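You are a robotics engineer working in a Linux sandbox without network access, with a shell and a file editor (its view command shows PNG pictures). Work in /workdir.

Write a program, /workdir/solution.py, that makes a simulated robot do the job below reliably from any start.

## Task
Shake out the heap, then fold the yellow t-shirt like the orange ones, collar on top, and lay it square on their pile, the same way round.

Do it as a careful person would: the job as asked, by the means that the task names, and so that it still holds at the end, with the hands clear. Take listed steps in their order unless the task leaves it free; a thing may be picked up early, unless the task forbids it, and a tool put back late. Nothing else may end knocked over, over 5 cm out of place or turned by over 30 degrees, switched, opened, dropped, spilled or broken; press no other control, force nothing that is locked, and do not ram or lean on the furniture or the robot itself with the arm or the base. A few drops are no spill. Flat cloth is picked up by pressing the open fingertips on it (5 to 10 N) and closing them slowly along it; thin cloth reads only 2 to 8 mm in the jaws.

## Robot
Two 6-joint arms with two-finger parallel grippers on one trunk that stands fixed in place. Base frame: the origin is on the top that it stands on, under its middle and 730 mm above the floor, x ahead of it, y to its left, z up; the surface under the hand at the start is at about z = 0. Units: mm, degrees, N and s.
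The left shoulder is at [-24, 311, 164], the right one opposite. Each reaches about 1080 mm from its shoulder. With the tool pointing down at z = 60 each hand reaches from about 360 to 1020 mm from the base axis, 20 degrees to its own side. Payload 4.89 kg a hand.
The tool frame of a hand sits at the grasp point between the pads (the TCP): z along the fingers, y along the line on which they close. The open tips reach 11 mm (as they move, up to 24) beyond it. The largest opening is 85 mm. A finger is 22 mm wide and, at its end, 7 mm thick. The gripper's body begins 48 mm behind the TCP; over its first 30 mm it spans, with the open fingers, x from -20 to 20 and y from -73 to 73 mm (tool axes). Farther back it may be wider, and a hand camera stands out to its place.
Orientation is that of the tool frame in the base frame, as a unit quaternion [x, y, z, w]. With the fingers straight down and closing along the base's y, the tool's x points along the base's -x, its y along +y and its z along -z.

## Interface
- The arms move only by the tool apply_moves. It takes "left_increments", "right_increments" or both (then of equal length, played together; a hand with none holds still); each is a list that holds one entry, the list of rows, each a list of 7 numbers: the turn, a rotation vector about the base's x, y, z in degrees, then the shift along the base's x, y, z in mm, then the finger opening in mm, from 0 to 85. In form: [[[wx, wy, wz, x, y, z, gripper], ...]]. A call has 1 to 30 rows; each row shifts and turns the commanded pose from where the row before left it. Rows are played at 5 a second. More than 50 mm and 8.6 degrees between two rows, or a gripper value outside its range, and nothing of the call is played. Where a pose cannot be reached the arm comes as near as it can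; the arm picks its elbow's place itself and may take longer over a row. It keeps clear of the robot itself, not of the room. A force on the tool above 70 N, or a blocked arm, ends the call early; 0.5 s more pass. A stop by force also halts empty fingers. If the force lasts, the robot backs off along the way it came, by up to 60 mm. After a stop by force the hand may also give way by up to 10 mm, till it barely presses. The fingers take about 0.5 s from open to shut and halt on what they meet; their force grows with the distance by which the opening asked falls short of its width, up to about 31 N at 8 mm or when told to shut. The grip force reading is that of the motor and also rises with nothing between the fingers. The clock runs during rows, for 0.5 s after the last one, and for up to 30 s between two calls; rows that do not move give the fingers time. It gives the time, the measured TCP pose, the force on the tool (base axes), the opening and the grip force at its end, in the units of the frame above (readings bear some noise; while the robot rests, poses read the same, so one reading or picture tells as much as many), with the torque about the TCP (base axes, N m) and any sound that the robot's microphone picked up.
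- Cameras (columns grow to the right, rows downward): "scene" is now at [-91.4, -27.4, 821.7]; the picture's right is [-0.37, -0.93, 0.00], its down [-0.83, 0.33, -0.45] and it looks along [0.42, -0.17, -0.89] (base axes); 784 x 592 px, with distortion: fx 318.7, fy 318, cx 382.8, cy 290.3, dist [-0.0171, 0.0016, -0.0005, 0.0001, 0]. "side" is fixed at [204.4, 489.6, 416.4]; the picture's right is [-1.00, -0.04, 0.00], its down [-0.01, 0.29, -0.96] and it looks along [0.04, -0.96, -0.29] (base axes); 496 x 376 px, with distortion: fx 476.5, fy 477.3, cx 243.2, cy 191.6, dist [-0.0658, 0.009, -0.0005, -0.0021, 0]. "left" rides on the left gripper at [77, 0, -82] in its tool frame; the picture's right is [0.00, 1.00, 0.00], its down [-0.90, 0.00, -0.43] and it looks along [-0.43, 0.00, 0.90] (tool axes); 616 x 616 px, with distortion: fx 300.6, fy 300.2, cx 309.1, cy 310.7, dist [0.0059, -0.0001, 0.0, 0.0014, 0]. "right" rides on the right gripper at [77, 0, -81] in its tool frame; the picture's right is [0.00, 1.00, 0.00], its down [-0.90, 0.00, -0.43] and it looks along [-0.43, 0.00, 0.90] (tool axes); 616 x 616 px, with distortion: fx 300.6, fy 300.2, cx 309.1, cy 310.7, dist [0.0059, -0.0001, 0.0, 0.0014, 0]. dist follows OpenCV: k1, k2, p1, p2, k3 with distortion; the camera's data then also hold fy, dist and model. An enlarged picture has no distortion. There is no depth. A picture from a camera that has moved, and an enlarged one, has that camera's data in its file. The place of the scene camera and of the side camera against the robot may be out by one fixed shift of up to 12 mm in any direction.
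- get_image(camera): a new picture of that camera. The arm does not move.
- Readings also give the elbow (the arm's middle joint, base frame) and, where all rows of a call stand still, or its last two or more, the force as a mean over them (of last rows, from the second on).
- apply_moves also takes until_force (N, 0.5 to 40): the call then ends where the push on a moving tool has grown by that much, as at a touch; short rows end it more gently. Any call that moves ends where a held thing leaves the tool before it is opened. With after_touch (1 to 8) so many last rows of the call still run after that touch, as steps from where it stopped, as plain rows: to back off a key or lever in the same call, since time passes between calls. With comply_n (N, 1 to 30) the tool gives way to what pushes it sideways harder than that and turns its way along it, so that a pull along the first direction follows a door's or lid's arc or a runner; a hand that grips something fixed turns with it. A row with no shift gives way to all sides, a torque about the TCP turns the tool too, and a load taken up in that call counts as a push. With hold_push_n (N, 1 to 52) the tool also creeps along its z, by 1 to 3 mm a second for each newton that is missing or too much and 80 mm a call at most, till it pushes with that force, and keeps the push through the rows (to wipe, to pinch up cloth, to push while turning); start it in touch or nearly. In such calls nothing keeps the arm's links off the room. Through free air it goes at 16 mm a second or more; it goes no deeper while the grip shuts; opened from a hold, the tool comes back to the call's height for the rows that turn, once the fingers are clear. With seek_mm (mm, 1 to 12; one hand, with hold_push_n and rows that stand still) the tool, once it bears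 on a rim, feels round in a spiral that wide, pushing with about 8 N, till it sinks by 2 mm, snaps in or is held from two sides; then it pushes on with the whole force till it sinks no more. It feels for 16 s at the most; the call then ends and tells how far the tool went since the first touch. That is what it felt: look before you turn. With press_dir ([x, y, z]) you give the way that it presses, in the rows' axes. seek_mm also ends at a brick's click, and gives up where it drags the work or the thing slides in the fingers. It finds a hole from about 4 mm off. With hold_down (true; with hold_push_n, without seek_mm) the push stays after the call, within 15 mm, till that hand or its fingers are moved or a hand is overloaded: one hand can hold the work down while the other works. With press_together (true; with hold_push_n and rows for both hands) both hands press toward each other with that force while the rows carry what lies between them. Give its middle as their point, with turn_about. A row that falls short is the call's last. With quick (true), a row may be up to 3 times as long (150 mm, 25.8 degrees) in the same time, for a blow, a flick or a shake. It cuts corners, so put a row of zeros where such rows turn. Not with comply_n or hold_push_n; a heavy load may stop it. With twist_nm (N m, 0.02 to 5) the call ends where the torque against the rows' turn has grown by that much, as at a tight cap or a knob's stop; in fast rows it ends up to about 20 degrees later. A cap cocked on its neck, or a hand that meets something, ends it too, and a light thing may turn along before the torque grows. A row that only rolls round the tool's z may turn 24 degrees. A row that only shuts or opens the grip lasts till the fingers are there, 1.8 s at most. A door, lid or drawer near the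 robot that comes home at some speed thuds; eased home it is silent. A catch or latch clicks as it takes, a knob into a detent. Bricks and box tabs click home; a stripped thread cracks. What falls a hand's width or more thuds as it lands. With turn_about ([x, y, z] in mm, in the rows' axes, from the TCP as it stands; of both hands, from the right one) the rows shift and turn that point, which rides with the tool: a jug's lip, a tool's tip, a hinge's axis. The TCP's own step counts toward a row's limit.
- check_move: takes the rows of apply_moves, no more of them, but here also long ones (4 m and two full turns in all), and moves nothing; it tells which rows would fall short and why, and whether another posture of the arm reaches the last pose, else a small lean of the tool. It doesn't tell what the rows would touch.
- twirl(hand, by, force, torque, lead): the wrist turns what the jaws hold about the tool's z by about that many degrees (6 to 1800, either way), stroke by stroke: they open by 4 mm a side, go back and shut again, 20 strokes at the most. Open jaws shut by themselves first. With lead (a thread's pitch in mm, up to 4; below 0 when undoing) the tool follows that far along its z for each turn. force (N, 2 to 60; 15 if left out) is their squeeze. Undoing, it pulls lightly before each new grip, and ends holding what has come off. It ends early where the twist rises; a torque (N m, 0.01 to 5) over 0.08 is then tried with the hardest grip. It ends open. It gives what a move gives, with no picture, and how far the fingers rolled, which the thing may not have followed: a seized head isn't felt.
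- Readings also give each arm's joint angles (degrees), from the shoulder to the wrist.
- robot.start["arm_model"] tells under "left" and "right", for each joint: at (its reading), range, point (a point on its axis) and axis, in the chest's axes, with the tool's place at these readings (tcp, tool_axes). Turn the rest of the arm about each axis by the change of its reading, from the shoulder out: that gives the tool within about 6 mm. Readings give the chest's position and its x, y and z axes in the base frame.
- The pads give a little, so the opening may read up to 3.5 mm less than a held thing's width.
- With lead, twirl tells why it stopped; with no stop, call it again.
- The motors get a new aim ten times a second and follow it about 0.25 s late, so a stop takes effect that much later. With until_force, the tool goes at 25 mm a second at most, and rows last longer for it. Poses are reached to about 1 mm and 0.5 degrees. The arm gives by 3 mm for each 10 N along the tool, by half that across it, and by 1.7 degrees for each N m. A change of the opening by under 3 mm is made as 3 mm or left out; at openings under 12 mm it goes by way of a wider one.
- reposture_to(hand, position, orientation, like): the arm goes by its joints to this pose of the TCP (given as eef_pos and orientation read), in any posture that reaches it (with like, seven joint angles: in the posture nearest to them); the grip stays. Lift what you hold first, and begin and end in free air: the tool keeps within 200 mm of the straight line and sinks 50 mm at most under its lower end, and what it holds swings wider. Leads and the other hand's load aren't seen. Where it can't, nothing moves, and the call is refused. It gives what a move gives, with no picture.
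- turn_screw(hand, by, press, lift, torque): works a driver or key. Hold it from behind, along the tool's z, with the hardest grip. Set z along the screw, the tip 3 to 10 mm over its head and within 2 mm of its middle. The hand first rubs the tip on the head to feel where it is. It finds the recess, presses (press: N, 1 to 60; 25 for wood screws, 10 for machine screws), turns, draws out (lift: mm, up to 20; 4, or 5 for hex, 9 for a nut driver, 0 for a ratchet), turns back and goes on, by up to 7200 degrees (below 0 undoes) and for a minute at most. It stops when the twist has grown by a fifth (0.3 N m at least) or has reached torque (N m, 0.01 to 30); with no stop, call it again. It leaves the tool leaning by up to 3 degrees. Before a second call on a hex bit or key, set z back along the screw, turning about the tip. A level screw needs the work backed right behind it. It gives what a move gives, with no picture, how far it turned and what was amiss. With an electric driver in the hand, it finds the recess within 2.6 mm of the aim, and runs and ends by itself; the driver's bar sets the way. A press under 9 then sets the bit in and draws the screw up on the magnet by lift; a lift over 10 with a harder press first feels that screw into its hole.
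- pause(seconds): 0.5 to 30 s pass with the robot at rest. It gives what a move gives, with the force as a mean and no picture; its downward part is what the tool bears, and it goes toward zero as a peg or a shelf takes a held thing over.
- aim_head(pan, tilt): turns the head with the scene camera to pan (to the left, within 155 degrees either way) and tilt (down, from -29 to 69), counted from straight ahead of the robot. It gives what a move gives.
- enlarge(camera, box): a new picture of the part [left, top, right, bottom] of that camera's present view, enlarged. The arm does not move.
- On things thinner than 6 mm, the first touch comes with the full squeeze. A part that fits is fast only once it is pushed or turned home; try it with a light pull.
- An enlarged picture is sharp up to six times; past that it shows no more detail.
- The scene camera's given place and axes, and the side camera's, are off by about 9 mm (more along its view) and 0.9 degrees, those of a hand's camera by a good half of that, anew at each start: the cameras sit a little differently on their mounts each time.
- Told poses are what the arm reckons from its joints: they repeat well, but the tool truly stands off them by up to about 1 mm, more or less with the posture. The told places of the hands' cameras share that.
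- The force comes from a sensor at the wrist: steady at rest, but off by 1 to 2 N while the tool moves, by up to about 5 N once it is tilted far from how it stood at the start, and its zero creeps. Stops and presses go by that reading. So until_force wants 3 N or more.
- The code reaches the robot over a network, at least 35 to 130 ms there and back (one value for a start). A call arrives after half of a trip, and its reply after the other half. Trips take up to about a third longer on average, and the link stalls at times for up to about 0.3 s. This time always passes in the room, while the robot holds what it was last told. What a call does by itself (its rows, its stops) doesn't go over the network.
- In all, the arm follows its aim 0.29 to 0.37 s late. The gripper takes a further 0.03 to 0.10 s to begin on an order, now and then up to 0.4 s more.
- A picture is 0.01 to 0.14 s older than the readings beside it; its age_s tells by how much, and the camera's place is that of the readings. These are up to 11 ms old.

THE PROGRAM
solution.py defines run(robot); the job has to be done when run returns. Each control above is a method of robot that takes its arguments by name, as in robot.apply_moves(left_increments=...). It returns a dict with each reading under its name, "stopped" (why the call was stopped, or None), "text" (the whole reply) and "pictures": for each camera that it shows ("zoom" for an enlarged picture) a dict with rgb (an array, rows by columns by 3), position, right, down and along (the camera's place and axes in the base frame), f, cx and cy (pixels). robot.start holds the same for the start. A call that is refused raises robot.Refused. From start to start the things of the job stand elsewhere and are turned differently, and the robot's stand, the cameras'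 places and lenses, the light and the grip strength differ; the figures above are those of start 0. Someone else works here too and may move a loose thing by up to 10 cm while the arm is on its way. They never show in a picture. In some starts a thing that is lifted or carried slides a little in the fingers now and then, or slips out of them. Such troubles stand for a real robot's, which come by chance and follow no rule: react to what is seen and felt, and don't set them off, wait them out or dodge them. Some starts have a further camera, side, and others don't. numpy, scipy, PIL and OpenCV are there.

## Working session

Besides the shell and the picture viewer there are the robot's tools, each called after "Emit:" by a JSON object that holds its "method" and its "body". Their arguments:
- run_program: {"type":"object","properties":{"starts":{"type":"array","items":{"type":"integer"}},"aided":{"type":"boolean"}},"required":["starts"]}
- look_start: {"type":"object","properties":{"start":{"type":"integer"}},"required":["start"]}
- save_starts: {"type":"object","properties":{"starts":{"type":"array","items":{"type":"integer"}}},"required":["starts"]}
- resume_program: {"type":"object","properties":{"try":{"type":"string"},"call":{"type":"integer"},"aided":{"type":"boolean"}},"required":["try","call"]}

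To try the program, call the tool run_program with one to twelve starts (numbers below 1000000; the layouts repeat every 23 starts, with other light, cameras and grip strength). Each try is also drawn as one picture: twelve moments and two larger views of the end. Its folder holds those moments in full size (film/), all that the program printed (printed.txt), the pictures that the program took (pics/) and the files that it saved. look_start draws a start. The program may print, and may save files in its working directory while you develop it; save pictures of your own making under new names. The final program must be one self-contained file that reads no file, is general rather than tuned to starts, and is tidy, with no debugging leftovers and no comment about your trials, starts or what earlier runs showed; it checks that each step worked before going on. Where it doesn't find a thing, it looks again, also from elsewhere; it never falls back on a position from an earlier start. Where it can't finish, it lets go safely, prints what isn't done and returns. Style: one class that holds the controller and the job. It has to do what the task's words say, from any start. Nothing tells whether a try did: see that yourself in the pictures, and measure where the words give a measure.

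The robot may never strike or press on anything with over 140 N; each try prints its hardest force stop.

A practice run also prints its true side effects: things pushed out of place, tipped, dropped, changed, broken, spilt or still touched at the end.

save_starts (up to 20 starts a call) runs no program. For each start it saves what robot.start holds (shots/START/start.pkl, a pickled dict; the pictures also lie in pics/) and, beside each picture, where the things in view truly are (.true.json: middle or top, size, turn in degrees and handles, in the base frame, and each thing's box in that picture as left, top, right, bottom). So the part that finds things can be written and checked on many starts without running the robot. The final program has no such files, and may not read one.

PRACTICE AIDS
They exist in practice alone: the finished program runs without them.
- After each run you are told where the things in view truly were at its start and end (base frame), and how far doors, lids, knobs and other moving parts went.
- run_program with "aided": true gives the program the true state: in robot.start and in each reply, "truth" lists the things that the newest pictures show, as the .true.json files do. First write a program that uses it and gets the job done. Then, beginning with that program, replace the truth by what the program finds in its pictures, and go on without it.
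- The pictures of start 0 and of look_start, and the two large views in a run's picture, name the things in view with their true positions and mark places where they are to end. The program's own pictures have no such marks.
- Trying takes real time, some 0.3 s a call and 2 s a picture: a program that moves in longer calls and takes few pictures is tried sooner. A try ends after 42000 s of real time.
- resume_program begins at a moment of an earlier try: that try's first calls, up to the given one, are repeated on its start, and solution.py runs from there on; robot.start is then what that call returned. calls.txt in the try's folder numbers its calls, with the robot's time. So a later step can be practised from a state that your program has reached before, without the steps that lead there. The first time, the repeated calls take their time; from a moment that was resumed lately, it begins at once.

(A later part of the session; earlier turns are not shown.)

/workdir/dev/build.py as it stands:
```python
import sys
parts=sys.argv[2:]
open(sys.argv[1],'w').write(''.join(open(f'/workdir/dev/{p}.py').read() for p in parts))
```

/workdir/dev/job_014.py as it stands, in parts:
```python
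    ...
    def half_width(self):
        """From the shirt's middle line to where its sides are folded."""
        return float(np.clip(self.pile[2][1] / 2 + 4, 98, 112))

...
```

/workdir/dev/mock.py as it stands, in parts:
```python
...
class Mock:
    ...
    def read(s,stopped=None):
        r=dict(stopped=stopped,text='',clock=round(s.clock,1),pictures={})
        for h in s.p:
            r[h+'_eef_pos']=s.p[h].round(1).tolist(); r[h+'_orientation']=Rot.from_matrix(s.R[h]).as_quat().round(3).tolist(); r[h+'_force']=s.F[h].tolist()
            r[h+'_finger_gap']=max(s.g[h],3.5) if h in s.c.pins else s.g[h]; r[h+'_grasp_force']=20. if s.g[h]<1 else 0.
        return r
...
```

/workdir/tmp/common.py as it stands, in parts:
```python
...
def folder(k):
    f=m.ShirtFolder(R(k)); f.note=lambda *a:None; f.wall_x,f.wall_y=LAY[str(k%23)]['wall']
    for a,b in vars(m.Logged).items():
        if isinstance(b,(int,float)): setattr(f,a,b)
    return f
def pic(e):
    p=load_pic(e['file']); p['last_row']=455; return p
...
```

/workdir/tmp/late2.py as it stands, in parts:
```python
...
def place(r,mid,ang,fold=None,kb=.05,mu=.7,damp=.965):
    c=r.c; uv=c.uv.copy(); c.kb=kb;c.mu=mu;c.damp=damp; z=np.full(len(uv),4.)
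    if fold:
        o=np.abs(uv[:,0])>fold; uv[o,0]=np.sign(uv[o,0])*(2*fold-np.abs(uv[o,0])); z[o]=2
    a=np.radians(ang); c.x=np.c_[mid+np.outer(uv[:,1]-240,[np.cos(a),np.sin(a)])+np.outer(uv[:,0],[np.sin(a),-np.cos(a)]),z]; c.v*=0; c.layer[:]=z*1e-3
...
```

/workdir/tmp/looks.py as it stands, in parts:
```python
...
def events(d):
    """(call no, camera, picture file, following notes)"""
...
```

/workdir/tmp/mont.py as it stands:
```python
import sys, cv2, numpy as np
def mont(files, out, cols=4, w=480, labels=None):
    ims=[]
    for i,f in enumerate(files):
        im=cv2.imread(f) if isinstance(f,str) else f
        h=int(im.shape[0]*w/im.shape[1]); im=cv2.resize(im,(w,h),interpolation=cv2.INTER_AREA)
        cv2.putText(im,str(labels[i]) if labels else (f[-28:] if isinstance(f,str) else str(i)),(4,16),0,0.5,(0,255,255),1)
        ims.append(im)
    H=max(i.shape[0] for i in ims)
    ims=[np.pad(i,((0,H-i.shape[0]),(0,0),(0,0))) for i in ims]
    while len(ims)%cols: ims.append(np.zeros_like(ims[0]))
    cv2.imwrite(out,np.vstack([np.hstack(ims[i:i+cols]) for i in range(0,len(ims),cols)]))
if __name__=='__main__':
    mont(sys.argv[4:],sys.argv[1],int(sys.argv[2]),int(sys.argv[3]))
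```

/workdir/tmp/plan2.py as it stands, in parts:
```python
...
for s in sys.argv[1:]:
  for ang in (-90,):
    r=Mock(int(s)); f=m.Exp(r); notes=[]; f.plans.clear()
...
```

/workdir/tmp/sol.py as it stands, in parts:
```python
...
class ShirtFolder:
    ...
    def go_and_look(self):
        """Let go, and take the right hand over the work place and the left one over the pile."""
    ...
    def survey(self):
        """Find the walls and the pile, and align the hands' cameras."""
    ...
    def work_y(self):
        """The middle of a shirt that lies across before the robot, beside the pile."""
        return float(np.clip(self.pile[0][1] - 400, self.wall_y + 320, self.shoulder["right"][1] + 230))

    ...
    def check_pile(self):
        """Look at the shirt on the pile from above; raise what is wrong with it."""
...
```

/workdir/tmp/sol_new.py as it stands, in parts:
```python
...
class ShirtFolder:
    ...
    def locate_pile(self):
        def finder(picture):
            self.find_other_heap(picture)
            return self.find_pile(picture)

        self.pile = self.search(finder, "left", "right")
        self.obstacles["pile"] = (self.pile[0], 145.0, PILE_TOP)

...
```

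```bash
cd /workdir; cat tmp/common.py; cat tmp/fin2.py; cat tmp/pk.py; cat tmp/plan4.py; ls runs/018_start0; tail -30 runs/018_start0/log.txt | cut -c1-250
```

```text
import sys,importlib.util,json,pickle,glob,re,numpy as np,cv2
sys.path[:0]=['/workdir/dev','/workdir/tmp']
from geo import *; from mont import mont; from looks import events
spec=importlib.util.spec_from_file_location('sol','/workdir/tmp/sol.py'); m=importlib.util.module_from_spec(spec); spec.loader.exec_module(m)
LAY=json.load(open('/workdir/dev/layouts.json'))
class R:
    def __init__(s,k): s.start=pickle.load(open(f'/workdir/shots/{k if k<26 else k%23}/start.pkl','rb'))
def folder(k):
    f=m.ShirtFolder(R(k)); f.note=lambda *a:None; f.wall_x,f.wall_y=LAY[str(k%23)]['wall']
    for a,b in vars(m.Logged).items():
        if isinstance(b,(int,float)): setattr(f,a,b)
    return f
def pic(e):
    p=load_pic(e['file']); p['last_row']=455; return p
def showmap(f,im,xr,yr):
    (c0,r0),(c1,r1)=f.to_map([[xr[1],yr[1]],[xr[0],yr[0]]]).astype(int); return im[max(r0,0):r1,max(c0,0):c1]
from common import *
ims=[];lab=[]
for d in sys.argv[1:]:
    ev=events('/workdir/runs/'+d)
    for e in ev:
        n=' '.join(e['notes'])
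        if e['file'] and re.search(r'(^| )box \[',n):
            b=[x for x in e['notes'] if x.startswith('box')][0]; px,py=eval(b[4:b.index(']')+1])
            ims.append(ortho(load_pic(e['file']),9,(px-200,px+200),(py-290,py+290),1.0)); lab.append(d+' strip')
        if e['file'] and 'packet' in n:
            pl=[x for x in open('/workdir/runs/'+d+'/log.txt') if x.startswith('pile')][-1]; px,py=eval(pl[5:pl.index(']')+1])
            ims+=[ortho(load_pic(e['file']),60,(px-170,px+170),(py-190,py+190),0.7)]; lab+=[d]
mont(ims,'/workdir/tmp/m1.png',4,490,lab)
import json,sys,numpy as np
for d in sys.argv[1:]:
    L=[l for l in open(f'/workdir/runs/{d}/log.txt') if l.strip().startswith('truth')]
    T=json.loads(L[-1].strip()[6:]); y=[t for t in T if 'yellow' in t['name']][0]; o=[t for t in T if 'orange' in t['name']]
    if d==sys.argv[1]: print(y); print(o[0])
    o=max(o,key=lambda t:t['centre'][2]); a=np.radians(o.get('turn',o.get('turned',o.get('yaw',0)))+90); R=np.array([[np.cos(a),np.sin(a)],[-np.sin(a),np.cos(a)]])
    f=lambda p:((np.array(p)[...,:2]-o['centre'][:2])@R.T).round().astype(int).tolist()
    print(d,'corners',f(y['corners']),'centre',f(y['centre']),'neck',f(y['neck']),'own',f(y['own_corners']),'top',y['top_z'])
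from late2 import *
import os
def hangby(r,f,parity,flip):
    """shirt folded on its diagonal, lying along the lane"""
    c=r.c; c.kb=.05;c.mu=.7;c.damp=.965
    H=np.array([168.,0]);S=np.array([-279.,352])
    if flip: H[0]*=-1;S[0]*=-1
    d=(S-H)/np.linalg.norm(S-H); n=np.array([-d[1],d[0]]); a=(c.uv-H)@d; b=(c.uv-H)@n
    y=r.wy+110+(569-a if parity>0 else a)
    c.x=np.c_[r.wx-135-np.abs(b)*0.3+0*b,y,4+np.abs(b)*0.05+(b>0)*8]; c.v*=0
    x=r.wx-135
    f.pinch({'right':f.corner_grasp(np.array([x,r.wy+110]),np.array([0,-1.])),'left':f.corner_grasp(np.array([x,r.wy+679]),np.array([0,1.]))})
    for h,p in(('right',S if parity>0 else H),('left',H if parity>0 else S)):
        I=np.argsort(np.linalg.norm(c.uv-p,axis=1))[:3]; c.pins[h]=(I,(c.x[I]-r.tip(h))*[1,1,0])
ims=[];lab=[]
for a in sys.argv[2:]:
  for parity,flip in((1,0),(1,1),(-1,0),(-1,1)):
    r=Mock(int(a)); f=m.Exp(r); notes=[]; f.plans.clear(); row=[]
    f.note=lambda *a: notes.append(' '.join(str(np.round(x,1).tolist() if isinstance(x,(np.ndarray,float,np.floating)) else x) for x in a))
    try:
        f.survey(); f.go_and_look(); notes.clear(); hangby(r,f,parity,flip); f.lay_by_ends()
        def no(*a): raise m.Trouble('shake')
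        f.shake_out=no
        for k in range(4):
            f.go_and_look(); row.append(draw(r))
            if f.next_step(): break
    except m.Trouble as e: notes.append('TROUBLE '+str(e))
    f.go_and_look(); row.append(draw(r)); row=(row+[np.zeros((330,520,3),np.uint8)]*5)[:5]; ims+=row; lab+=[f'{a} {parity} {flip}']+['']*4
    print(a,parity,flip,*[n.strip()[:90].replace('np.float64','') for n in notes if n.startswith(('TROU','      tight','waist','hold','match','side','box'))],sep=' | ',flush=True)
mont(ims,sys.argv[1],5,390,lab)
calls.txt
film
film.png
log.txt
pics
plans.json
printed.txt
solution.py
      left [476, -281, 5, -180, -4, 0] F [-0.2, 0.8, 9.5] gap 12.5
      right [366, -280, 5, -1, 10, 0] F [-0.6, -0.1, 7.5] gap 12.5
#65 t=161.4 real=314 apply_moves [4] {}  
      left [475, -280, 11, -180, -5, 0] F [-0.2, -0.1, 0.0] gap 6.3
      right [365, -280, 13, -1, 10, 0] F [0.1, 0.1, -1.0] gap 7.3
#66 t=166.3 real=238 apply_moves [20] {}  
      left [407, 180, 263, -90, 0, -10] F [-0.6, 0.5, -0.5] gap 6.3
      right [407, 68, 262, 90, 0, 15] F [-0.4, 0.2, -0.5] gap 7.3
#67 t=None real=5 get_image [] {'camera': 'scene'}  
   truth [{"name":"yellow t-shirt","centre":[408.0,126.0,168.0],"corners":[[370.0,219.0,38.0],[368.0,36.0,58.0],[439.0,26.0,81.0],[451.0,217.0,70.0]],"top_z":290.0,"own_corners":[[401.0,193.0,25.0],[409.0,52.0,54.0],[430.0,144.0,112.0],[402.0,119.0,1
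#68 t=None real=5 get_image [] {'camera': 'side'}  
   truth [{"name":"yellow t-shirt","centre":[408.0,126.0,168.0],"corners":[[368.0,218.0,39.0],[369.0,36.0,58.0],[441.0,27.0,82.0],[447.0,217.0,69.0]],"top_z":290.0,"own_corners":[[399.0,194.0,25.0],[410.0,52.0,54.0],[428.0,144.0,112.0],[400.0,118.0,1
#69 t=169.2 real=152 apply_moves [10] {}  
      left [148, 180, 67, -90, 15, 5] F [0.5, 0.5, -0.2] gap 6.3
      right [149, 68, 67, 90, 15, 10] F [0.3, 0.4, -0.5] gap 7.3
#70 t=None real=6 get_image [] {'camera': 'scene'}  
   truth [{"name":"yellow t-shirt","centre":[238.0,127.0,61.0],"corners":[[140.0,30.0,65.0],[338.0,8.0,49.0],[366.0,225.0,56.0],[141.0,218.0,76.0]],"top_z":94.0,"own_corners":[[373.0,197.0,59.0],[345.0,39.0,60.0],[295.0,147.0,65.0],[288.0,121.0,53.0]
#71 t=None real=7 get_image [] {'camera': 'side'}  
   truth [{"name":"yellow t-shirt","centre":[238.0,127.0,61.0],"corners":[[140.0,30.0,65.0],[338.0,8.0,49.0],[366.0,225.0,56.0],[141.0,218.0,76.0]],"top_z":94.0,"own_corners":[[373.0,197.0,59.0],[345.0,39.0,60.0],[295.0,147.0,65.0],[288.0,121.0,53.0]
== check_pile 169.2
#72 t=172.4 real=97 apply_moves [9] {}  
      left [273, 90, 430, 0, 0, 0] F [-0.5, 0.5, -0.1] gap 84.8
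      right [395, -247, 450, 0, 0, 1] F [-0.2, 0.0, -0.4] gap 84.8
#73 t=None real=2 get_image [] {'camera': 'left'}  
   truth [{"name":"yellow t-shirt","centre":[237.0,127.0,60.0],"corners":[[125.0,31.0,69.0],[338.0,8.0,48.0],[367.0,225.0,56.0],[132.0,221.0,71.0]],"top_z":83.0,"own_corners":[[373.0,197.0,59.0],[345.0,39.0,60.0],[296.0,147.0,65.0],[288.0,121.0,53.0]
sun 1.13
packet [-4.89, 2.95] -1.0 [234.98, 218.32] [226.05, 203.91] [[2.68, 6.51], [15.42, 9.38]] [-43.84, 18.85] 0
#74 t=173.4 real=3 apply_moves [1] {}  
      left [273, 88, 430, 0, 0, 0] F [-0.8, 0.7, -0.5] gap 84.8
      right [397, -248, 450, 0, 0, 0] F [-0.1, -0.1, -0.3] gap 84.8
```

```bash
cd /workdir; cat > tmp/cp.py <<'EOF'
from common import *
for d in sys.argv[1:]:
    k=int(d.split('start')[1]); f=folder(k)
    ev=events('/workdir/runs/'+d)
    pl=[x for x in open('/workdir/runs/'+d+'/log.txt') if x.startswith('pile')][-1]
    g=re.match(r'pile (\[.*?\]) (\S+) (\[.*?\])',pl); f.pile=(np.array(eval(g[1])),float(g[2]),np.array(eval(g[3])))
    cam=[x for x in open('/workdir/runs/'+d+'/log.txt') if x.startswith('camera left')]
    err=np.array(eval(cam[0][12:])) if cam else np.zeros(2)
    for e in ev:
        if e['file'] and 'packet' in ' '.join(e['notes']):
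            p=pic(e); p['position']=p['position']-[*err,0]
            f.go_and_look=lambda:None; f.search=lambda fn,*h:fn(p)
            f.note=lambda *a:print(d,*[np.round(x,1).tolist() if isinstance(x,(np.ndarray,float,np.floating)) else x for x in a])
            try: f.check_pile(); print('  ok')
            except m.Trouble as t: print('  ',t)
EOF
cd tmp; python3 cp.py 018_start0 018_start2 018_start20 018_start11; python3 pk.py 018_start0 018_start2 018_start20 018_start11; python3 fin2.py 018_start0 018_start2 018_start20 018_start11; cat late2.py
```

```text
018_start0 sun 1.1
018_start0 packet [[2.1, 2.4], [6.2, 9.7]] -1.0 [235.0, 218.3] [[2.7, 4.9], [15.4, 9.4]] [-43.9, 18.9] 0
  ok
018_start2 sun 1.0
018_start2 packet [[-2.1, 2.2], [-0.3, 13.8]] 2.5 [228.4, 218.1] [[2.9, 9.0], [7.9, 4.4]] [-38.4, 0.2] 0
  ok
018_start20 sun 1.1
018_start20 packet [[1.9, 4.7], [-2.9, 6.3]] -3.5 [226.9, 217.2] [[5.3, 1.7], [5.8, 4.9]] [-39.7, 10.2] 0
  ok
018_start11 sun 1.0
018_start11 packet [[1.9, 18.1], [-3.9, 17.9]] -2.0 [227.0, 224.3] [[3.5, 10.8], [9.4, 14.4]] [-38.4, -14.8] 0
   the shirt does not lie square on the pile
{'name': 'yellow t-shirt', 'centre': [237.0, 127.0, 60.0], 'corners': [[125.0, 31.0, 69.0], [338.0, 8.0, 48.0], [367.0, 225.0, 56.0], [132.0, 221.0, 71.0]], 'top_z': 83.0, 'own_corners': [[373.0, 197.0, 59.0], [345.0, 39.0, 60.0], [296.0, 147.0, 65.0], [288.0, 121.0, 53.0]], 'lies_open': 0.29, 'neck': [353.0, 159.0, 58.0]}
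{'name': 'folded orange t-shirt', 'centre': [248.0, 127.0, 37.0], 'size': [215.0, 244.0, 21.0], 'yaw': -88.0, 'tilt': 0, 'foot_top_z': [27.0, 47.0]}
018_start0 corners [[-126, -92], [86, -122], [122, 94], [-113, 98]] centre [-11, 0] neck [106, 28] own [[127, 66], [94, -91], [49, 18], [40, -7]] top 83.0
018_start2 corners [[-112, 109], [-112, -93], [99, -105], [88, 115]] centre [-7, -2] neck [107, -24] own [[107, 54], [103, -47], [41, -18], [44, -4]] top 83.0
018_start20 corners [[-127, -101], [81, -119], [107, 85], [-113, 105]] centre [-12, 0] neck [107, 15] own [[103, 18], [89, -83], [48, -14], [40, 42]] top 86.0
018_start11 corners [[-112, 109], [-123, -87], [85, -135], [99, 115]] centre [-9, -1] neck [105, -37] own [[107, 88], [103, -75], [50, 12], [49, 17]] top 86.0
import sys,importlib.util,json,numpy as np,cv2
sys.path[:0]=['/workdir/dev','/workdir/tmp']
from mock import Mock
from mont import mont
spec=importlib.util.spec_from_file_location('sol','/workdir/tmp/sol.py'); m=importlib.util.module_from_spec(spec); spec.loader.exec_module(m)
def draw(r,y0=400):
    c=r.c; im=np.full((330,520,3),90,np.uint8); s=2.2
    P=lambda x:np.stack([(y0-x[...,1])/s,(700-x[...,0])/s],-1)
    px,py,a=r.L['pile']; a=np.radians(a); M=np.array([[np.cos(a),np.sin(a)],[-np.sin(a),np.cos(a)]])
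    cv2.fillPoly(im,[P(np.array([(115,103),(115,-103),(-115,-103),(-115,103)])@M+[px,py]).astype(np.int32)],(60,120,210))
    X=c.x[c.T]; up=np.cross(X[:,1]-X[:,0],X[:,2]-X[:,0])[:,2]>0; mm=c.uv[c.T].mean(1)
    for t in np.argsort(c.layer[c.T].mean(1)*1e3+X[...,2].mean(1)):
        col=(70,200,230) if up[t] else (40,140,170)
        if up[t] and np.hypot(mm[t,0],mm[t,1]-338)<30: col=(255,255,255)
        cv2.fillConvexPoly(im,P(X[t]).astype(np.int32),col)
    return im
def place(r,mid,ang,fold=None,kb=.05,mu=.7,damp=.965):
    c=r.c; uv=c.uv.copy(); c.kb=kb;c.mu=mu;c.damp=damp; z=np.full(len(uv),4.)
    if fold:
        o=np.abs(uv[:,0])>fold; uv[o,0]=np.sign(uv[o,0])*(2*fold-np.abs(uv[o,0])); z[o]=2
    a=np.radians(ang); c.x=np.c_[mid+np.outer(uv[:,1]-240,[np.cos(a),np.sin(a)])+np.outer(uv[:,0],[np.sin(a),-np.cos(a)]),z]; c.v*=0; c.layer[:]=z*1e-3
def go(start,ang,mode,**var):
    r=Mock(start); f=m.Exp(r); f.wall_x,f.wall_y=r.wx,r.wy; notes=[]
    f.note=lambda *a: notes.append(' '.join(str(np.round(x,1).tolist() if isinstance(x,(np.ndarray,float,np.floating)) else x) for x in a))
    for k,v in var.items(): setattr(f,k,v)
    f.go_and_look(); f.locate_pile(); ims=[]
    if mode=='strip': place(r,np.array([r.wx-95-f.half_width(),f.work_y()]),ang,f.half_width()); f.sides_folded=True
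    else: place(r,np.array([r.wx-290,f.work_y()]),ang)
    for k in range(2):
        try: done=f.next_step()
        except m.Trouble as e: notes.append('TROUBLE '+str(e)); break
        f.go_and_look(); ims.append(draw(r))
        if done: break
    while len(ims)<2: ims.append(np.zeros((330,520,3),np.uint8))
    print(start,ang,round(r.clock),*[n[:130] for n in notes if n.startswith(('TROU','      tight','box','hold','==','span'))],sep='\n   ')
    return ims
if __name__=='__main__':
    ims=[];lab=[]
    for s in sys.argv[2:]:
        for ang in (90,-90):
            ims+=go(int(s),ang,sys.argv[1])[:1 if sys.argv[1]=='strip' else 2]; lab+=[f'{s} {ang}']*(1 if sys.argv[1]=='strip' else 2)
    mont(ims,'/workdir/tmp/m1.png',4,400,lab)
```

View /workdir/tmp/m1.png

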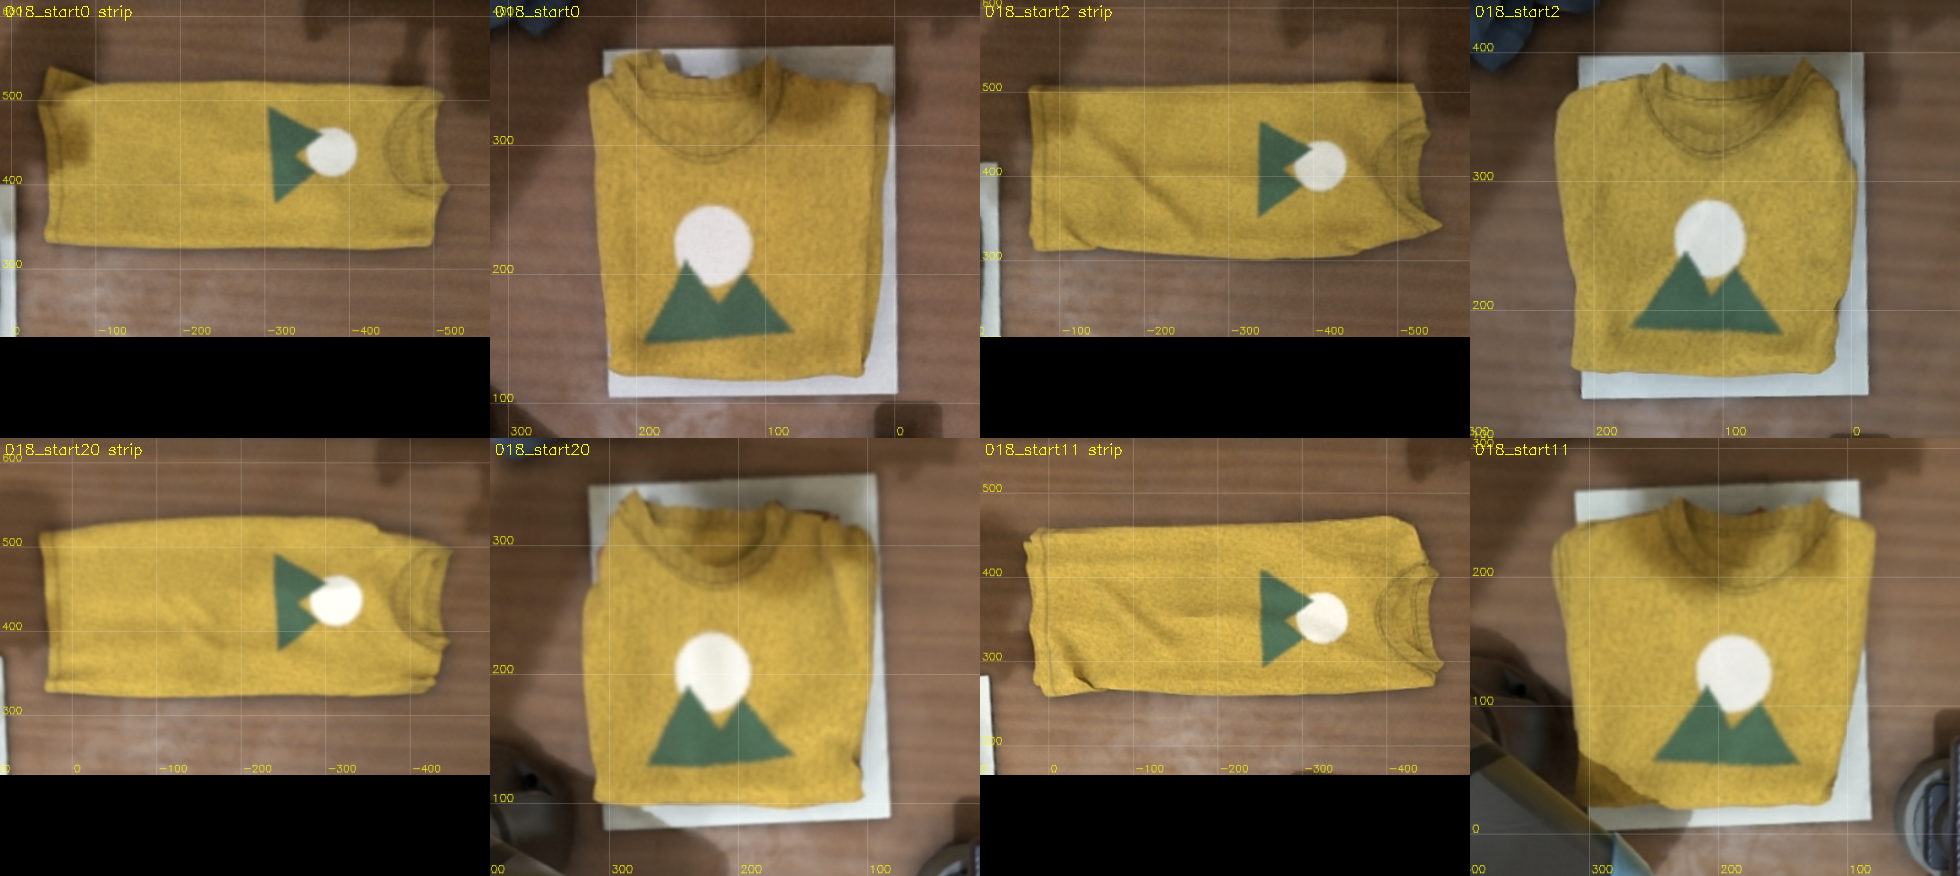

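```bash
cd /workdir/tmp; python3 - <<'EOF'
import re
s=open('late2.py').read()
s=s.replace("f.go_and_look(); f.locate_pile(); ims=[]","f.survey(); f.go_and_look(); ims=[]; notes.clear()")
s=s.replace("place(r,np.array([r.wx-95-f.half_width(),f.work_y()]),ang,f.half_width())","place(r,np.array([r.wx-np.clip(r.wx-420,80,115)-106,f.work_y()]),ang,104)")
s=s.replace("for ang in (90,-90):","for ang in (-90,):")
s=s.replace("('TROU','      tight','box','hold','==','span')","('TROU','      tight','box','hold','span','waist')")
open('late2.py','w').write(s)
EOF
(OMP_NUM_THREADS=1 python3 late2.py strip 1 4 11 13 18 > a.txt 2>&1 &  OMP_NUM_THREADS=1 python3 late2.py strip 19 21 6 9 22 > b.txt 2>&1; wait); cat a.txt b.txt
```

```text
1
   -90
   31
   box [312.0, -189.0] -90.0 [474.0, 196.0] [[0.0, 4.0], [4.0, 4.0]] [69.9, 2.4]
   waist 33638.6 [-5, 10]
4
   -90
   31
   box [312.0, -198.0] -90.0 [472.0, 196.0] [[0.0, 4.0], [6.0, 4.0]] [70.9, 2.3]
   waist 25352.4 [-5, 10]
         tight right -1 self (7, 0) row 11 of 12 [256, -201, 7, 0, 10, 0, 60]
         tight right 4 self (7, 0) row 0 of 22 [257, -201, 14, 0, 10, 0, 0]
11
   -90
   30
   box [378.0, -189.0] -90.0 [474.0, 196.0] [[0.0, 4.0], [4.0, 4.0]] [70.0, 1.5]
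   waist 7667.9 [-10, 20]
13
   -90
   30
   box [378.0, -188.0] -90.0 [472.0, 196.0] [[2.0, 4.0], [6.0, 4.0]] [70.5, 1.8]
   waist 7816.0 [-10, 20]
18
   -90
   30
   box [378.0, -188.0] -90.0 [472.0, 196.0] [[0.0, 4.0], [6.0, 4.0]] [70.9, 1.4]
   waist 8085.2 [-10, 20]
19
   -90
   30
   box [378.0, -188.0] -90.0 [472.0, 196.0] [[0.0, 4.0], [6.0, 4.0]] [71.0, 1.7]
   waist 8113.2 [-10, 20]
21
   -90
   30
   box [378.0, -188.0] -90.0 [472.0, 196.0] [[0.0, 4.0], [6.0, 4.0]] [70.4, 1.5]
   waist 9301.3 [-10, 20]
6
   -90
   30
   box [428.0, -189.0] -90.0 [474.0, 196.0] [[0.0, 4.0], [4.0, 4.0]] [69.9, 1.6]
   waist 4102.9 [-10, 25]
9
   -90
   30
   box [428.0, -194.0] -90.0 [472.0, 196.0] [[2.0, 4.0], [4.0, 4.0]] [69.5, 1.7]
   waist 343.4 [-5, 20]
22
   -90
   30
   box [428.0, -218.0] -90.0 [472.0, 196.0] [[0.0, 4.0], [6.0, 4.0]] [70.3, 1.5]
   waist 352.8 [0, 15]
```

```bash
cd /workdir; python3 dev/build.py solution.py head ctl survey match job log ids e11; cp dev/job.py dev/job_019.py; python3 -c "import ast;ast.parse(open('solution.py').read())"
```

```text
(no output)
```

Emit:
{"method": "run_program", "body": {"starts": [1,4,11,13,19,21,3,6,7,14,16,22], "aided": true}}

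```text
start 1: the program ran to its end; ended at 224 s after 92 calls; force stops 0; side effects: none; picture: runs/019_start1/film.png
truly, at the start (base frame, mm): yellow t-shirt middle [113.0, -169.0, 35.0], its own corners (two of the hem, then the upper outer ends) [[109.0, -250.0, 2.0], [90.0, -174.0, 1.0], [211.0, -152.0, 1.0], [40.0, -230.0, 3.0]], the middle of its top edge [166.0, -78.0, 2.0], 17% lying open; blue shorts middle [352.0, 283.0, 33.0], its own corners (two of the hem, then the upper outer ends) [[404.0, 274.0, 1.0], [399.0, 391.0, 1.0], [291.0, 406.0, 3.0], [264.0, 256.0, 3.0]], the middle of its top edge [335.0, 361.0, 1.0], 18% lying open
truly, at the end (base frame, mm): yellow t-shirt middle [61.0, 197.0, 59.0], its own corners (two of the hem, then the upper outer ends) [[164.0, 225.0, 57.0], [160.0, 69.0, 27.0], [104.0, 195.0, 53.0], [132.0, 167.0, 53.0]], the middle of its top edge [174.0, 162.0, 55.0], 28% lying open; folded orange t-shirt middle [68.0, 198.0, 37.0], turned -92.0 degrees; folded orange t-shirt middle [66.0, 188.0, 16.0], turned -95.0 degrees
end 224.4

start 4: the program ran to its end; ended at 240 s after 102 calls; force stops 0; side effects: none; picture: runs/019_start4/film.png
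truly, at the start (base frame, mm): yellow t-shirt middle [113.0, -169.0, 35.0], its own corners (two of the hem, then the upper outer ends) [[109.0, -250.0, 2.0], [90.0, -174.0, 1.0], [211.0, -152.0, 1.0], [40.0, -230.0, 3.0]], the middle of its top edge [166.0, -78.0, 2.0], 17% lying open; blue shorts middle [352.0, 283.0, 33.0], its own corners (two of the hem, then the upper outer ends) [[404.0, 274.0, 1.0], [399.0, 391.0, 1.0], [291.0, 406.0, 3.0], [264.0, 256.0, 3.0]], the middle of its top edge [335.0, 361.0, 1.0], 18% lying open
truly, at the end (base frame, mm): yellow t-shirt middle [58.0, 181.0, 61.0], its own corners (two of the hem, then the upper outer ends) [[163.0, 170.0, 53.0], [158.0, 147.0, 54.0], [120.0, 179.0, 58.0], [118.0, 190.0, 65.0]], the middle of its top edge [193.0, 171.0, 66.0], 29% lying open; folded orange t-shirt middle [74.0, 197.0, 37.0], turned -92.0 degrees; folded orange t-shirt middle [71.0, 187.0, 16.0], turned -94.0 degrees
end 240.3

start 11: the program ran to its end; ended at 206 s after 92 calls; force stops 0; side effects: none; picture: runs/019_start11/film.png
truly, at the start (base frame, mm): yellow t-shirt middle [233.0, -187.0, 35.0], its own corners (two of the hem, then the upper outer ends) [[238.0, -106.0, 2.0], [256.0, -182.0, 1.0], [135.0, -204.0, 1.0], [306.0, -126.0, 3.0]], the middle of its top edge [180.0, -278.0, 2.0], 17% lying open; blue shorts middle [452.0, 283.0, 33.0], its own corners (two of the hem, then the upper outer ends) [[504.0, 274.0, 1.0], [499.0, 391.0, 1.0], [391.0, 406.0, 3.0], [364.0, 256.0, 3.0]], the middle of its top edge [435.0, 361.0, 1.0], 18% lying open
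truly, at the end (base frame, mm): yellow t-shirt middle [133.0, 207.0, 61.0], its own corners (two of the hem, then the upper outer ends) [[234.0, 246.0, 55.0], [248.0, 186.0, 57.0], [162.0, 246.0, 63.0], [203.0, 178.0, 63.0]], the middle of its top edge [251.0, 175.0, 60.0], 25% lying open; folded orange t-shirt middle [140.0, 208.0, 37.0], turned -86.0 degrees; folded orange t-shirt middle [141.0, 202.0, 16.0], turned -89.0 degrees
end 205.5

start 13: the program ran to its end; ended at 234 s after 92 calls; force stops 0; side effects: none; picture: runs/019_start13/film.png
truly, at the start (base frame, mm): yellow t-shirt middle [233.0, -87.0, 35.0], its own corners (two of the hem, then the upper outer ends) [[238.0, -6.0, 2.0], [256.0, -82.0, 1.0], [135.0, -104.0, 1.0], [306.0, -26.0, 3.0]], the middle of its top edge [180.0, -178.0, 2.0], 17% lying open
truly, at the end (base frame, mm): yellow t-shirt middle [141.0, 209.0, 59.0], its own corners (two of the hem, then the upper outer ends) [[261.0, 284.0, 63.0], [252.0, 193.0, 59.0], [206.0, 238.0, 53.0], [189.0, 174.0, 61.0]], the middle of its top edge [257.0, 213.0, 60.0], 27% lying open; folded orange t-shirt middle [147.0, 211.0, 37.0], turned -86.0 degrees; folded orange t-shirt middle [148.0, 206.0, 16.0], turned -88.0 degrees
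end 234.3

start 19: the program ran to its end; ended at 145 s after 68 calls; force stops 0; side effects: none; picture: runs/019_start19/film.png
truly, at the start (base frame, mm): yellow t-shirt middle [233.0, -187.0, 35.0], its own corners (two of the hem, then the upper outer ends) [[238.0, -106.0, 2.0], [256.0, -182.0, 1.0], [135.0, -204.0, 1.0], [306.0, -126.0, 3.0]], the middle of its top edge [180.0, -278.0, 2.0], 17% lying open; blue shorts middle [452.0, 283.0, 33.0], its own corners (two of the hem, then the upper outer ends) [[504.0, 274.0, 1.0], [499.0, 391.0, 1.0], [391.0, 406.0, 3.0], [364.0, 256.0, 3.0]], the middle of its top edge [435.0, 361.0, 1.0], 18% lying open
truly, at the end (base frame, mm): yellow t-shirt middle [140.0, 217.0, 60.0], its own corners (two of the hem, then the upper outer ends) [[253.0, 255.0, 55.0], [259.0, 174.0, 58.0], [179.0, 234.0, 52.0], [186.0, 169.0, 77.0]], the middle of its top edge [260.0, 209.0, 57.0], 27% lying open; folded orange t-shirt middle [146.0, 212.0, 37.0], turned -86.0 degrees; folded orange t-shirt middle [146.0, 206.0, 16.0], turned -89.0 degrees
end 145.1

start 21: the program ran to its end; ended at 177 s after 74 calls; force stops 0; side effects: none; picture: runs/019_start21/film.png
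truly, at the start (base frame, mm): yellow t-shirt middle [213.0, -69.0, 35.0], its own corners (two of the hem, then the upper outer ends) [[209.0, -150.0, 2.0], [190.0, -74.0, 1.0], [311.0, -52.0, 1.0], [140.0, -130.0, 3.0]], the middle of its top edge [266.0, 22.0, 2.0], 17% lying open
truly, at the end (base frame, mm): yellow t-shirt middle [154.0, 207.0, 62.0], its own corners (two of the hem, then the upper outer ends) [[272.0, 297.0, 63.0], [254.0, 194.0, 68.0], [200.0, 212.0, 60.0], [212.0, 207.0, 65.0]], the middle of its top edge [273.0, 188.0, 68.0], 27% lying open; folded orange t-shirt middle [160.0, 201.0, 37.0], turned -91.0 degrees; folded orange t-shirt middle [158.0, 191.0, 16.0], turned -93.0 degrees
end 177.1

start 3: the program ran to its end; ended at 177 s after 80 calls; force stops 0; side effects: none; picture: runs/019_start3/film.png
truly, at the start (base frame, mm): yellow t-shirt middle [263.0, -119.0, 35.0], its own corners (two of the hem, then the upper outer ends) [[259.0, -200.0, 2.0], [240.0, -124.0, 1.0], [361.0, -102.0, 1.0], [190.0, -180.0, 3.0]], the middle of its top edge [316.0, -28.0, 2.0], 17% lying open; folded orange t-shirt middle [232.0, 190.0, 37.0], turned -90.0 degrees; folded orange t-shirt middle [230.0, 181.0, 16.0], turned -92.0 degrees; laundry board middle [231.0, 183.0, 3.0], turned -91.0 degrees
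truly, at the end (base frame, mm): yellow t-shirt middle [226.0, 190.0, 59.0], its own corners (two of the hem, then the upper outer ends) [[339.0, 240.0, 57.0], [334.0, 176.0, 63.0], [284.0, 230.0, 56.0], [267.0, 142.0, 61.0]], the middle of its top edge [347.0, 189.0, 58.0], 27% lying open; folded orange t-shirt middle [232.0, 190.0, 37.0], turned -90.0 degrees; folded orange t-shirt middle [230.0, 181.0, 16.0], turned -92.0 degrees
end 177.4

start 6: the program ran to its end; ended at 246 s after 92 calls; force stops 0; side effects: none; picture: runs/019_start6/film.png
truly, at the start (base frame, mm): yellow t-shirt middle [283.0, -137.0, 35.0], its own corners (two of the hem, then the upper outer ends) [[288.0, -56.0, 2.0], [306.0, -132.0, 1.0], [185.0, -153.0, 1.0], [356.0, -76.0, 3.0]], the middle of its top edge [230.0, -228.0, 2.0], 17% lying open
truly, at the end (base frame, mm): yellow t-shirt middle [191.0, 225.0, 60.0], its own corners (two of the hem, then the upper outer ends) [[297.0, 245.0, 55.0], [300.0, 154.0, 58.0], [236.0, 225.0, 61.0], [268.0, 193.0, 63.0]], the middle of its top edge [304.0, 209.0, 52.0], 27% lying open; folded orange t-shirt middle [193.0, 220.0, 37.0], turned -90.0 degrees; folded orange t-shirt middle [190.0, 212.0, 16.0], turned -92.0 degrees
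end 245.8

start 7: the program ran to its end; ended at 177 s after 74 calls; force stops 0; side effects: none; picture: runs/019_start7/film.png
truly, at the start (base frame, mm): yellow t-shirt middle [263.0, -119.0, 35.0], its own corners (two of the hem, then the upper outer ends) [[259.0, -200.0, 2.0], [240.0, -124.0, 1.0], [361.0, -102.0, 1.0], [190.0, -180.0, 3.0]], the middle of its top edge [316.0, -28.0, 2.0], 17% lying open
truly, at the end (base frame, mm): yellow t-shirt middle [199.0, 169.0, 60.0], its own corners (two of the hem, then the upper outer ends) [[310.0, 239.0, 60.0], [308.0, 157.0, 56.0], [260.0, 180.0, 54.0], [250.0, 155.0, 68.0]], the middle of its top edge [318.0, 168.0, 53.0], 28% lying open; folded orange t-shirt middle [207.0, 169.0, 37.0], turned -87.0 degrees; folded orange t-shirt middle [206.0, 163.0, 16.0], turned -90.0 degrees
end 176.7

start 14: the program ran to its end; ended at 172 s after 74 calls; force stops 0; side effects: none; picture: runs/019_start14/film.png
truly, at the start (base frame, mm): yellow t-shirt middle [283.0, -137.0, 35.0], its own corners (two of the hem, then the upper outer ends) [[288.0, -56.0, 2.0], [306.0, -132.0, 1.0], [185.0, -153.0, 1.0], [356.0, -76.0, 3.0]], the middle of its top edge [230.0, -228.0, 2.0], 17% lying open; folded orange t-shirt middle [267.0, 136.0, 37.0], turned -91.0 degrees; folded orange t-shirt middle [265.0, 126.0, 16.0], turned -94.0 degrees; laundry board middle [266.0, 130.0, 3.0], turned -93.0 degrees
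truly, at the end (base frame, mm): yellow t-shirt middle [256.0, 131.0, 60.0], its own corners (two of the hem, then the upper outer ends) [[370.0, 157.0, 62.0], [362.0, 94.0, 60.0], [328.0, 137.0, 70.0], [289.0, 101.0, 56.0]], the middle of its top edge [373.0, 131.0, 55.0], 27% lying open; folded orange t-shirt middle [267.0, 136.0, 37.0], turned -91.0 degrees; folded orange t-shirt middle [264.0, 126.0, 16.0], turned -94.0 degrees
end 172.2

start 16: the program ran to its end; ended at 315 s after 116 calls; force stops 0; side effects: child tee is still touched; picture: runs/019_start16/film.png
truly, at the start (base frame, mm): yellow t-shirt middle [283.0, -137.0, 35.0], its own corners (two of the hem, then the upper outer ends) [[288.0, -56.0, 2.0], [306.0, -132.0, 1.0], [185.0, -153.0, 1.0], [356.0, -76.0, 3.0]], the middle of its top edge [230.0, -228.0, 2.0], 17% lying open; folded orange t-shirt middle [225.0, 174.0, 37.0], turned -89.0 degrees; folded orange t-shirt middle [222.0, 166.0, 16.0], turned -92.0 degrees; laundry board middle [224.0, 167.0, 3.0], turned -91.0 degrees
truly, at the end (base frame, mm): yellow t-shirt middle [495.0, -199.0, 8.0], its own corners (two of the hem, then the upper outer ends) [[390.0, -157.0, 11.0], [603.0, 54.0, 20.0], [280.0, -106.0, 8.0], [583.0, -382.0, 23.0]], the middle of its top edge [385.0, -336.0, 2.0], 57% lying open; blue shorts middle [502.0, 333.0, 33.0], its own corners (two of the hem, then the upper outer ends) [[554.0, 324.0, 1.0], [549.0, 441.0, 1.0], [441.0, 456.0, 3.0], [414.0, 306.0, 3.0]], the middle of its top edge [485.0, 411.0, 1.0], 18% lying open; folded orange t-shirt middle [222.0, 166.0, 16.0], turned -92.0 degrees; laundry board middle [224.0, 167.0, 3.0], turned -91.0 degrees;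 folded orange t-shirt middle [225.0, 174.0, 37.0], turned -89.0 degrees
FAIL 314.8 Enough()

start 22: the program ran to its end; ended at 176 s after 74 calls; force stops 0; side effects: none; picture: runs/019_start22/film.png
truly, at the start (base frame, mm): yellow t-shirt middle [283.0, -87.0, 35.0], its own corners (two of the hem, then the upper outer ends) [[288.0, -6.0, 2.0], [306.0, -82.0, 1.0], [185.0, -103.0, 1.0], [356.0, -26.0, 3.0]], the middle of its top edge [230.0, -178.0, 2.0], 17% lying open; blue shorts middle [502.0, 383.0, 33.0], its own corners (two of the hem, then the upper outer ends) [[554.0, 374.0, 1.0], [549.0, 491.0, 1.0], [441.0, 506.0, 3.0], [414.0, 356.0, 3.0]], the middle of its top edge [485.0, 461.0, 1.0], 18% lying open; folded orange t-shirt middle [219.0, 180.0, 37.0], turned -81.0 degrees
truly, at the end (base frame, mm): yellow t-shirt middle [214.0, 175.0, 60.0], its own corners (two of the hem, then the upper outer ends) [[316.0, 239.0, 57.0], [327.0, 135.0, 55.0], [272.0, 204.0, 62.0], [248.0, 180.0, 59.0]], the middle of its top edge [335.0, 182.0, 54.0], 28% lying open; folded orange t-shirt middle [219.0, 180.0, 37.0], turned -81.0 degrees; folded orange t-shirt middle [222.0, 178.0, 16.0], turned -83.0 degrees
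end 175.7
```

```bash
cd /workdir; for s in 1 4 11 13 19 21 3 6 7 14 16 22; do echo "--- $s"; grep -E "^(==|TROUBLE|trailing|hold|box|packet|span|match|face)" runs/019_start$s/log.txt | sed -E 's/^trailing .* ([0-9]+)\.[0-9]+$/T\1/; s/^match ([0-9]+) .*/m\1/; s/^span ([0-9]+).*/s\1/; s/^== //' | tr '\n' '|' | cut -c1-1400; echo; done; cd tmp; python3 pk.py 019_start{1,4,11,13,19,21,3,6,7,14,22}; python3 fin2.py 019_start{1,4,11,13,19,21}
```

```text
--- 1
m206|shake_out 15.0|T330|T494|T482|T484|T443|T463|spread 138.9|s504|m448|hold (False, -1) False|spread 163.7|s392|face 1 0.81 0.08|m671|hold (True, 1) True|fold_sides 186.6|s447|box [303.3, -206.42] -87.5 [470.77, 188.38] [[8.44, 5.57], [12.27, 4.4]] [78.96, 2.22]|stack 198.2|check_pile 219.9|packet [[-1.87, 11.62], [2.4, 2.9]] -2.5 [229.84, 213.17] [[1.93, 9.21], [9.82, 8.93]] [-40.47, -2.57] 0|

--- 4
m190|shake_out 14.4|T321|T471|T467|T479|T498|spread 118.3|s541|m627|shake_out 131.0|T517|spread 158.9|s547|m489|hold (False, -1) False|spread 183.4|s410|face 1 0.78 0.06|m595|hold (True, 1) True|fold_sides 208.2|s438|box [310.05, -223.84] -91.0 [483.39, 207.7] [[11.6, 8.63], [5.1, 7.75]] [59.13, -1.84]|stack 219.9|check_pile 236.3|packet [[0.35, 11.64], [5.12, 10.03]] -1.0 [236.58, 218.8] [[3.08, 6.14], [7.52, 13.11]] [-63.02, -9.24] 0|

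--- 11
m248|shake_out 15.9|T479|T395|T374|T399|T370|T430|spread 118.7|s508|m602|hold (False, 1) False|spread 142.3|s365|face -1 1.0 0.0|m731|hold (True, 1) True|fold_sides 167.9|s435|box [366.85, -203.47] -89.0 [475.27, 177.98] [[8.92, 2.8], [11.8, 11.1]] [79.25, -6.33]|stack 179.4|check_pile 200.9|packet [[-0.78, -3.9], [-0.61, -8.78]] -1.5 [226.12, 189.95] [[3.89, 3.74], [7.72, 6.41]] [-39.79, -8.65] 0|

--- 13
m233|shake_out 14.5|T336|T493|T474|T428|T446|T493|spread 146.3|s531|m1096|hold (False, -1) True|spread 172.2|s399|face -1 0.98 0.0|m1166|hold (True, 1) True|fold_sides 195.5|s465|box [367.87, -204.33] -87.0 [471.75, 185.97] [[14.43, 5.11], [11.89, 4.55]] [76.98, 1.16]|stack 209.2|check_pile 229.9|packet [[-3.83, 7.6], [3.68, 4.42]] -2.0 [226.01, 204.0] [[5.99, 8.01], [11.99, 13.99]] [-42.76, -2.48] 0|

--- 19
m232|shake_out 14.7|T374|T525|spread 55.3|s586|m762|hold (False, 1) False|spread 83.3|s398|face -1 1.0 0.0|m865|hold (True, 1) True|fold_sides 110.6|s436|box [366.49, -200.63] -89.0 [465.81, 188.23] [[7.1, 3.01], [11.43, 6.08]] [74.34, 7.68]|stack 123.0|check_pile 141.0|packet [[-5.22, -6.22], [7.17, 4.84]] 1.5 [230.63, 202.52] [[2.61, 9.13], [12.56, 2.4]] [-48.75, 7.25] 0|

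--- 21
m228|shake_out 16.3|T379|T480|T528|spread 81.1|s559|m842|hold (False, 1) False|spread 108.7|s389|face -1 0.99 0.0|m751|hold (True, 1) True|fold_sides 134.5|s443|box [368.5, -204.38] -87.0 [466.09, 194.12] [[9.58, 2.7], [11.7, 5.21]] [81.07, -8.77]|stack 147.0|check_pile 168.2|packet [[-3.76, -14.34], [2.05, 17.32]] 2.0 [231.97, 210.0] [[6.02, 2.05], [5.99, 9.96]] [-40.25, -17.32] 0|

--- 3
m220|shake_out 14.5|T369|T396|T466|T504|spread 95.5|s528|m1139|hold (False, -1) True|spread 119.6|s400|face -1 0.98 0.0|m1292|hold (True, 1) True|fold_sides 144.4|s459|box [419.67, -221.48] -86.0 [476.24, 190.39] [[13.83, 5.78], [13.3, 6.38]] [76.55, -2.89]|stack 156.0|check_pile 172.4|packet [[-2.95, -3.13], [11.42, 7.46]] 1.5 [242.08, 208.96] [[2.87, 8.2], [10.83, 9.19]] [-44.43, -4.06] 0|

--- 6
m233|shake_out 15.5|T457|T478|T463|T470|T444|T462|spread 155.1|s482|m545|hold (False, 1) True|spread 179.6|s412|face 1 0.87 0.05|m1009|hold (True, 1) True|fold_sides 207.7|s460|box [417.95, -199.91] -88.5 [471.38, 187.43] [[4.41, 1.65], [11.01, 5.37]] [79.36, 9.89]|stack 220.1|check_pile 241.4|packet [[-8.82, -4.73], [5.03, 16.25]] 1.5 [224.98, 202.21] [[3.78, 8.59], [7.81, 13.66]] [-39.39, 6.0] 0|

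--- 7
m229|shake_out 15.4|T369|T470|T543|spread 80.2|s575|m906|hold (False, 1) False|spread 106.4|s400|face -1 1.0 0.0|m949|hold (True, 1) True|fold_sides 133.2|s450|box [415.27, -238.32] -87.5 [474.31, 197.13] [[4.02, 3.4], [12.49, 5.36]] [81.23, -4.76]|stack 145.1|check_pile 167.4|packet [[2.17, 0.08], [0.33, 13.71]] 1.0 [232.93, 217.83] [[7.24, 5.71], [9.9, 8.53]] [-39.44, -9.99] 0|

--- 14
m247|shake_out 16.6|T289|T467|T505|spread 87.8|s545|m846|hold (False, -1) False|spread 113.8|s400|face 1 0.8 0.09|m851|hold (True, -1) True|fold_sides 138.9|s444|box [424.12, -274.8] -91.5 [481.8, 191.57] [[5.8, 6.34], [11.68, 7.8]] [82.03, 8.99]|stack 150.7|check_pile 167.8|packet [[2.54, 6.81], [-2.25, -7.94]] -2.0 [236.4, 201.92] [[2.2, 8.49], [8.24, 8.92]] [-43.27, 10.52] 0|

--- 16
m240|shake_out 16.2|T290|T451|T470|T496|spread 107.9|s543|m1114|hold (False, 1) True|spread 135.4|s407|face 1 0.8 0.07|m1333|hold (True, -1) True|fold_sides 161.6|s463|box [425.8, -233.67] -91.5 [476.77, 177.6] [[5.32, 5.89], [10.97, 12.03]] [85.65, 4.81]|m517|shake_out 173.6|T467|T456|T441|T441|T449|T462|spread 288.8|s522|m697|hold (False, -1) True|

--- 22
m233|shake_out 14.4|T280|T454|T501|spread 87.9|s547|m738|hold (False, -1) False|spread 112.7|s397|face 1 0.83 0.05|m1155|hold (True, -1) True|fold_sides 142.9|s445|box [429.58, -227.18] -91.5 [480.31, 196.84] [[5.31, 3.96], [11.37, 2.13]] [79.13, 2.42]|stack 154.9|check_pile 171.6|packet [[-3.37, 11.06], [6.46, 1.13]] -3.0 [238.98, 211.6] [[2.06, 6.56], [8.13, 12.38]] [-45.7, 3.35] 0|

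{'name': 'yellow t-shirt', 'centre': [61.0, 197.0, 59.0], 'corners': [[-50.0, 115.0, 74.0], [160.0, 69.0, 27.0], [184.0, 295.0, 61.0], [-31.0, 303.0, 69.0]], 'top_z': 87.0, 'own_corners': [[164.0, 225.0, 57.0], [160.0, 69.0, 27.0], [104.0, 195.0, 53.0], [132.0, 167.0, 53.0]], 'lies_open': 0.28, 'neck': [174.0, 162.0, 55.0]}
{'name': 'folded orange t-shirt', 'centre': [68.0, 198.0, 37.0], 'size': [215.0, 244.0, 21.0], 'yaw': -92.0, 'tilt': 0, 'foot_top_z': [27.0, 47.0]}
019_start1 corners [[-115, -87], [96, -126], [113, 101], [-103, 101]] centre [-7, -1] neck [107, -32] own [[95, 30], [96, -126], [36, -2], [65, -29]] top 87.0
019_start4 corners [[-127, -117], [75, -124], [77, 111], [-111, 98]] centre [-15, -17] neck [120, -22] own [[90, -24], [86, -47], [47, -16], [44, -5]] top 93.0
019_start11 corners [[-108, 97], [-123, -79], [110, -98], [109, 85]] centre [-7, -1] neck [108, -41] own [[96, 31], [106, -29], [25, 36], [61, -34]] top 84.0
019_start13 corners [[-108, 89], [-118, -87], [90, -124], [113, 96]] centre [-6, -2] neck [110, -6] own [[119, 65], [103, -25], [61, 23], [39, -40]] top 92.0
019_start19 corners [[-109, 110], [-111, -82], [107, -91], [110, 108]] centre [-6, 5] neck [114, -11] own [[110, 35], [110, -46], [34, 20], [37, -46]] top 89.0
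019_start21 corners [[-115, -94], [104, -101], [112, 105], [-110, 99]] centre [-6, 6] neck [113, -11] own [[110, 98], [94, -5], [40, 12], [52, 7]] top 87.0
019_start3 corners [[-112, 89], [-117, -96], [103, -113], [97, 110]] centre [-6, 0] neck [115, -1] own [[107, 50], [102, -14], [52, 40], [35, -48]] top 86.0
019_start6 corners [[-111, -86], [95, -110], [104, 117], [-107, 96]] centre [-2, 5] neck [111, -11] own [[104, 25], [107, -66], [43, 5], [75, -27]] top 89.0
019_start7 corners [[-121, -87], [93, -116], [99, 110], [-114, 96]] centre [-8, 0] neck [111, -7] own [[107, 65], [100, -17], [54, 8], [42, -16]] top 86.0
019_start14 corners [[-117, -91], [77, -125], [103, 98], [-113, 90]] centre [-11, -5] neck [106, -3] own [[103, 23], [96, -40], [61, 2], [23, -35]] top 84.0
019_start22 corners [[-111, 91], [-116, -97], [91, -124], [108, 102]] centre [-6, -4] neck [115, -16] own [[105, 43], [100, -61], [56, 15], [29, -5]] top 88.0
```

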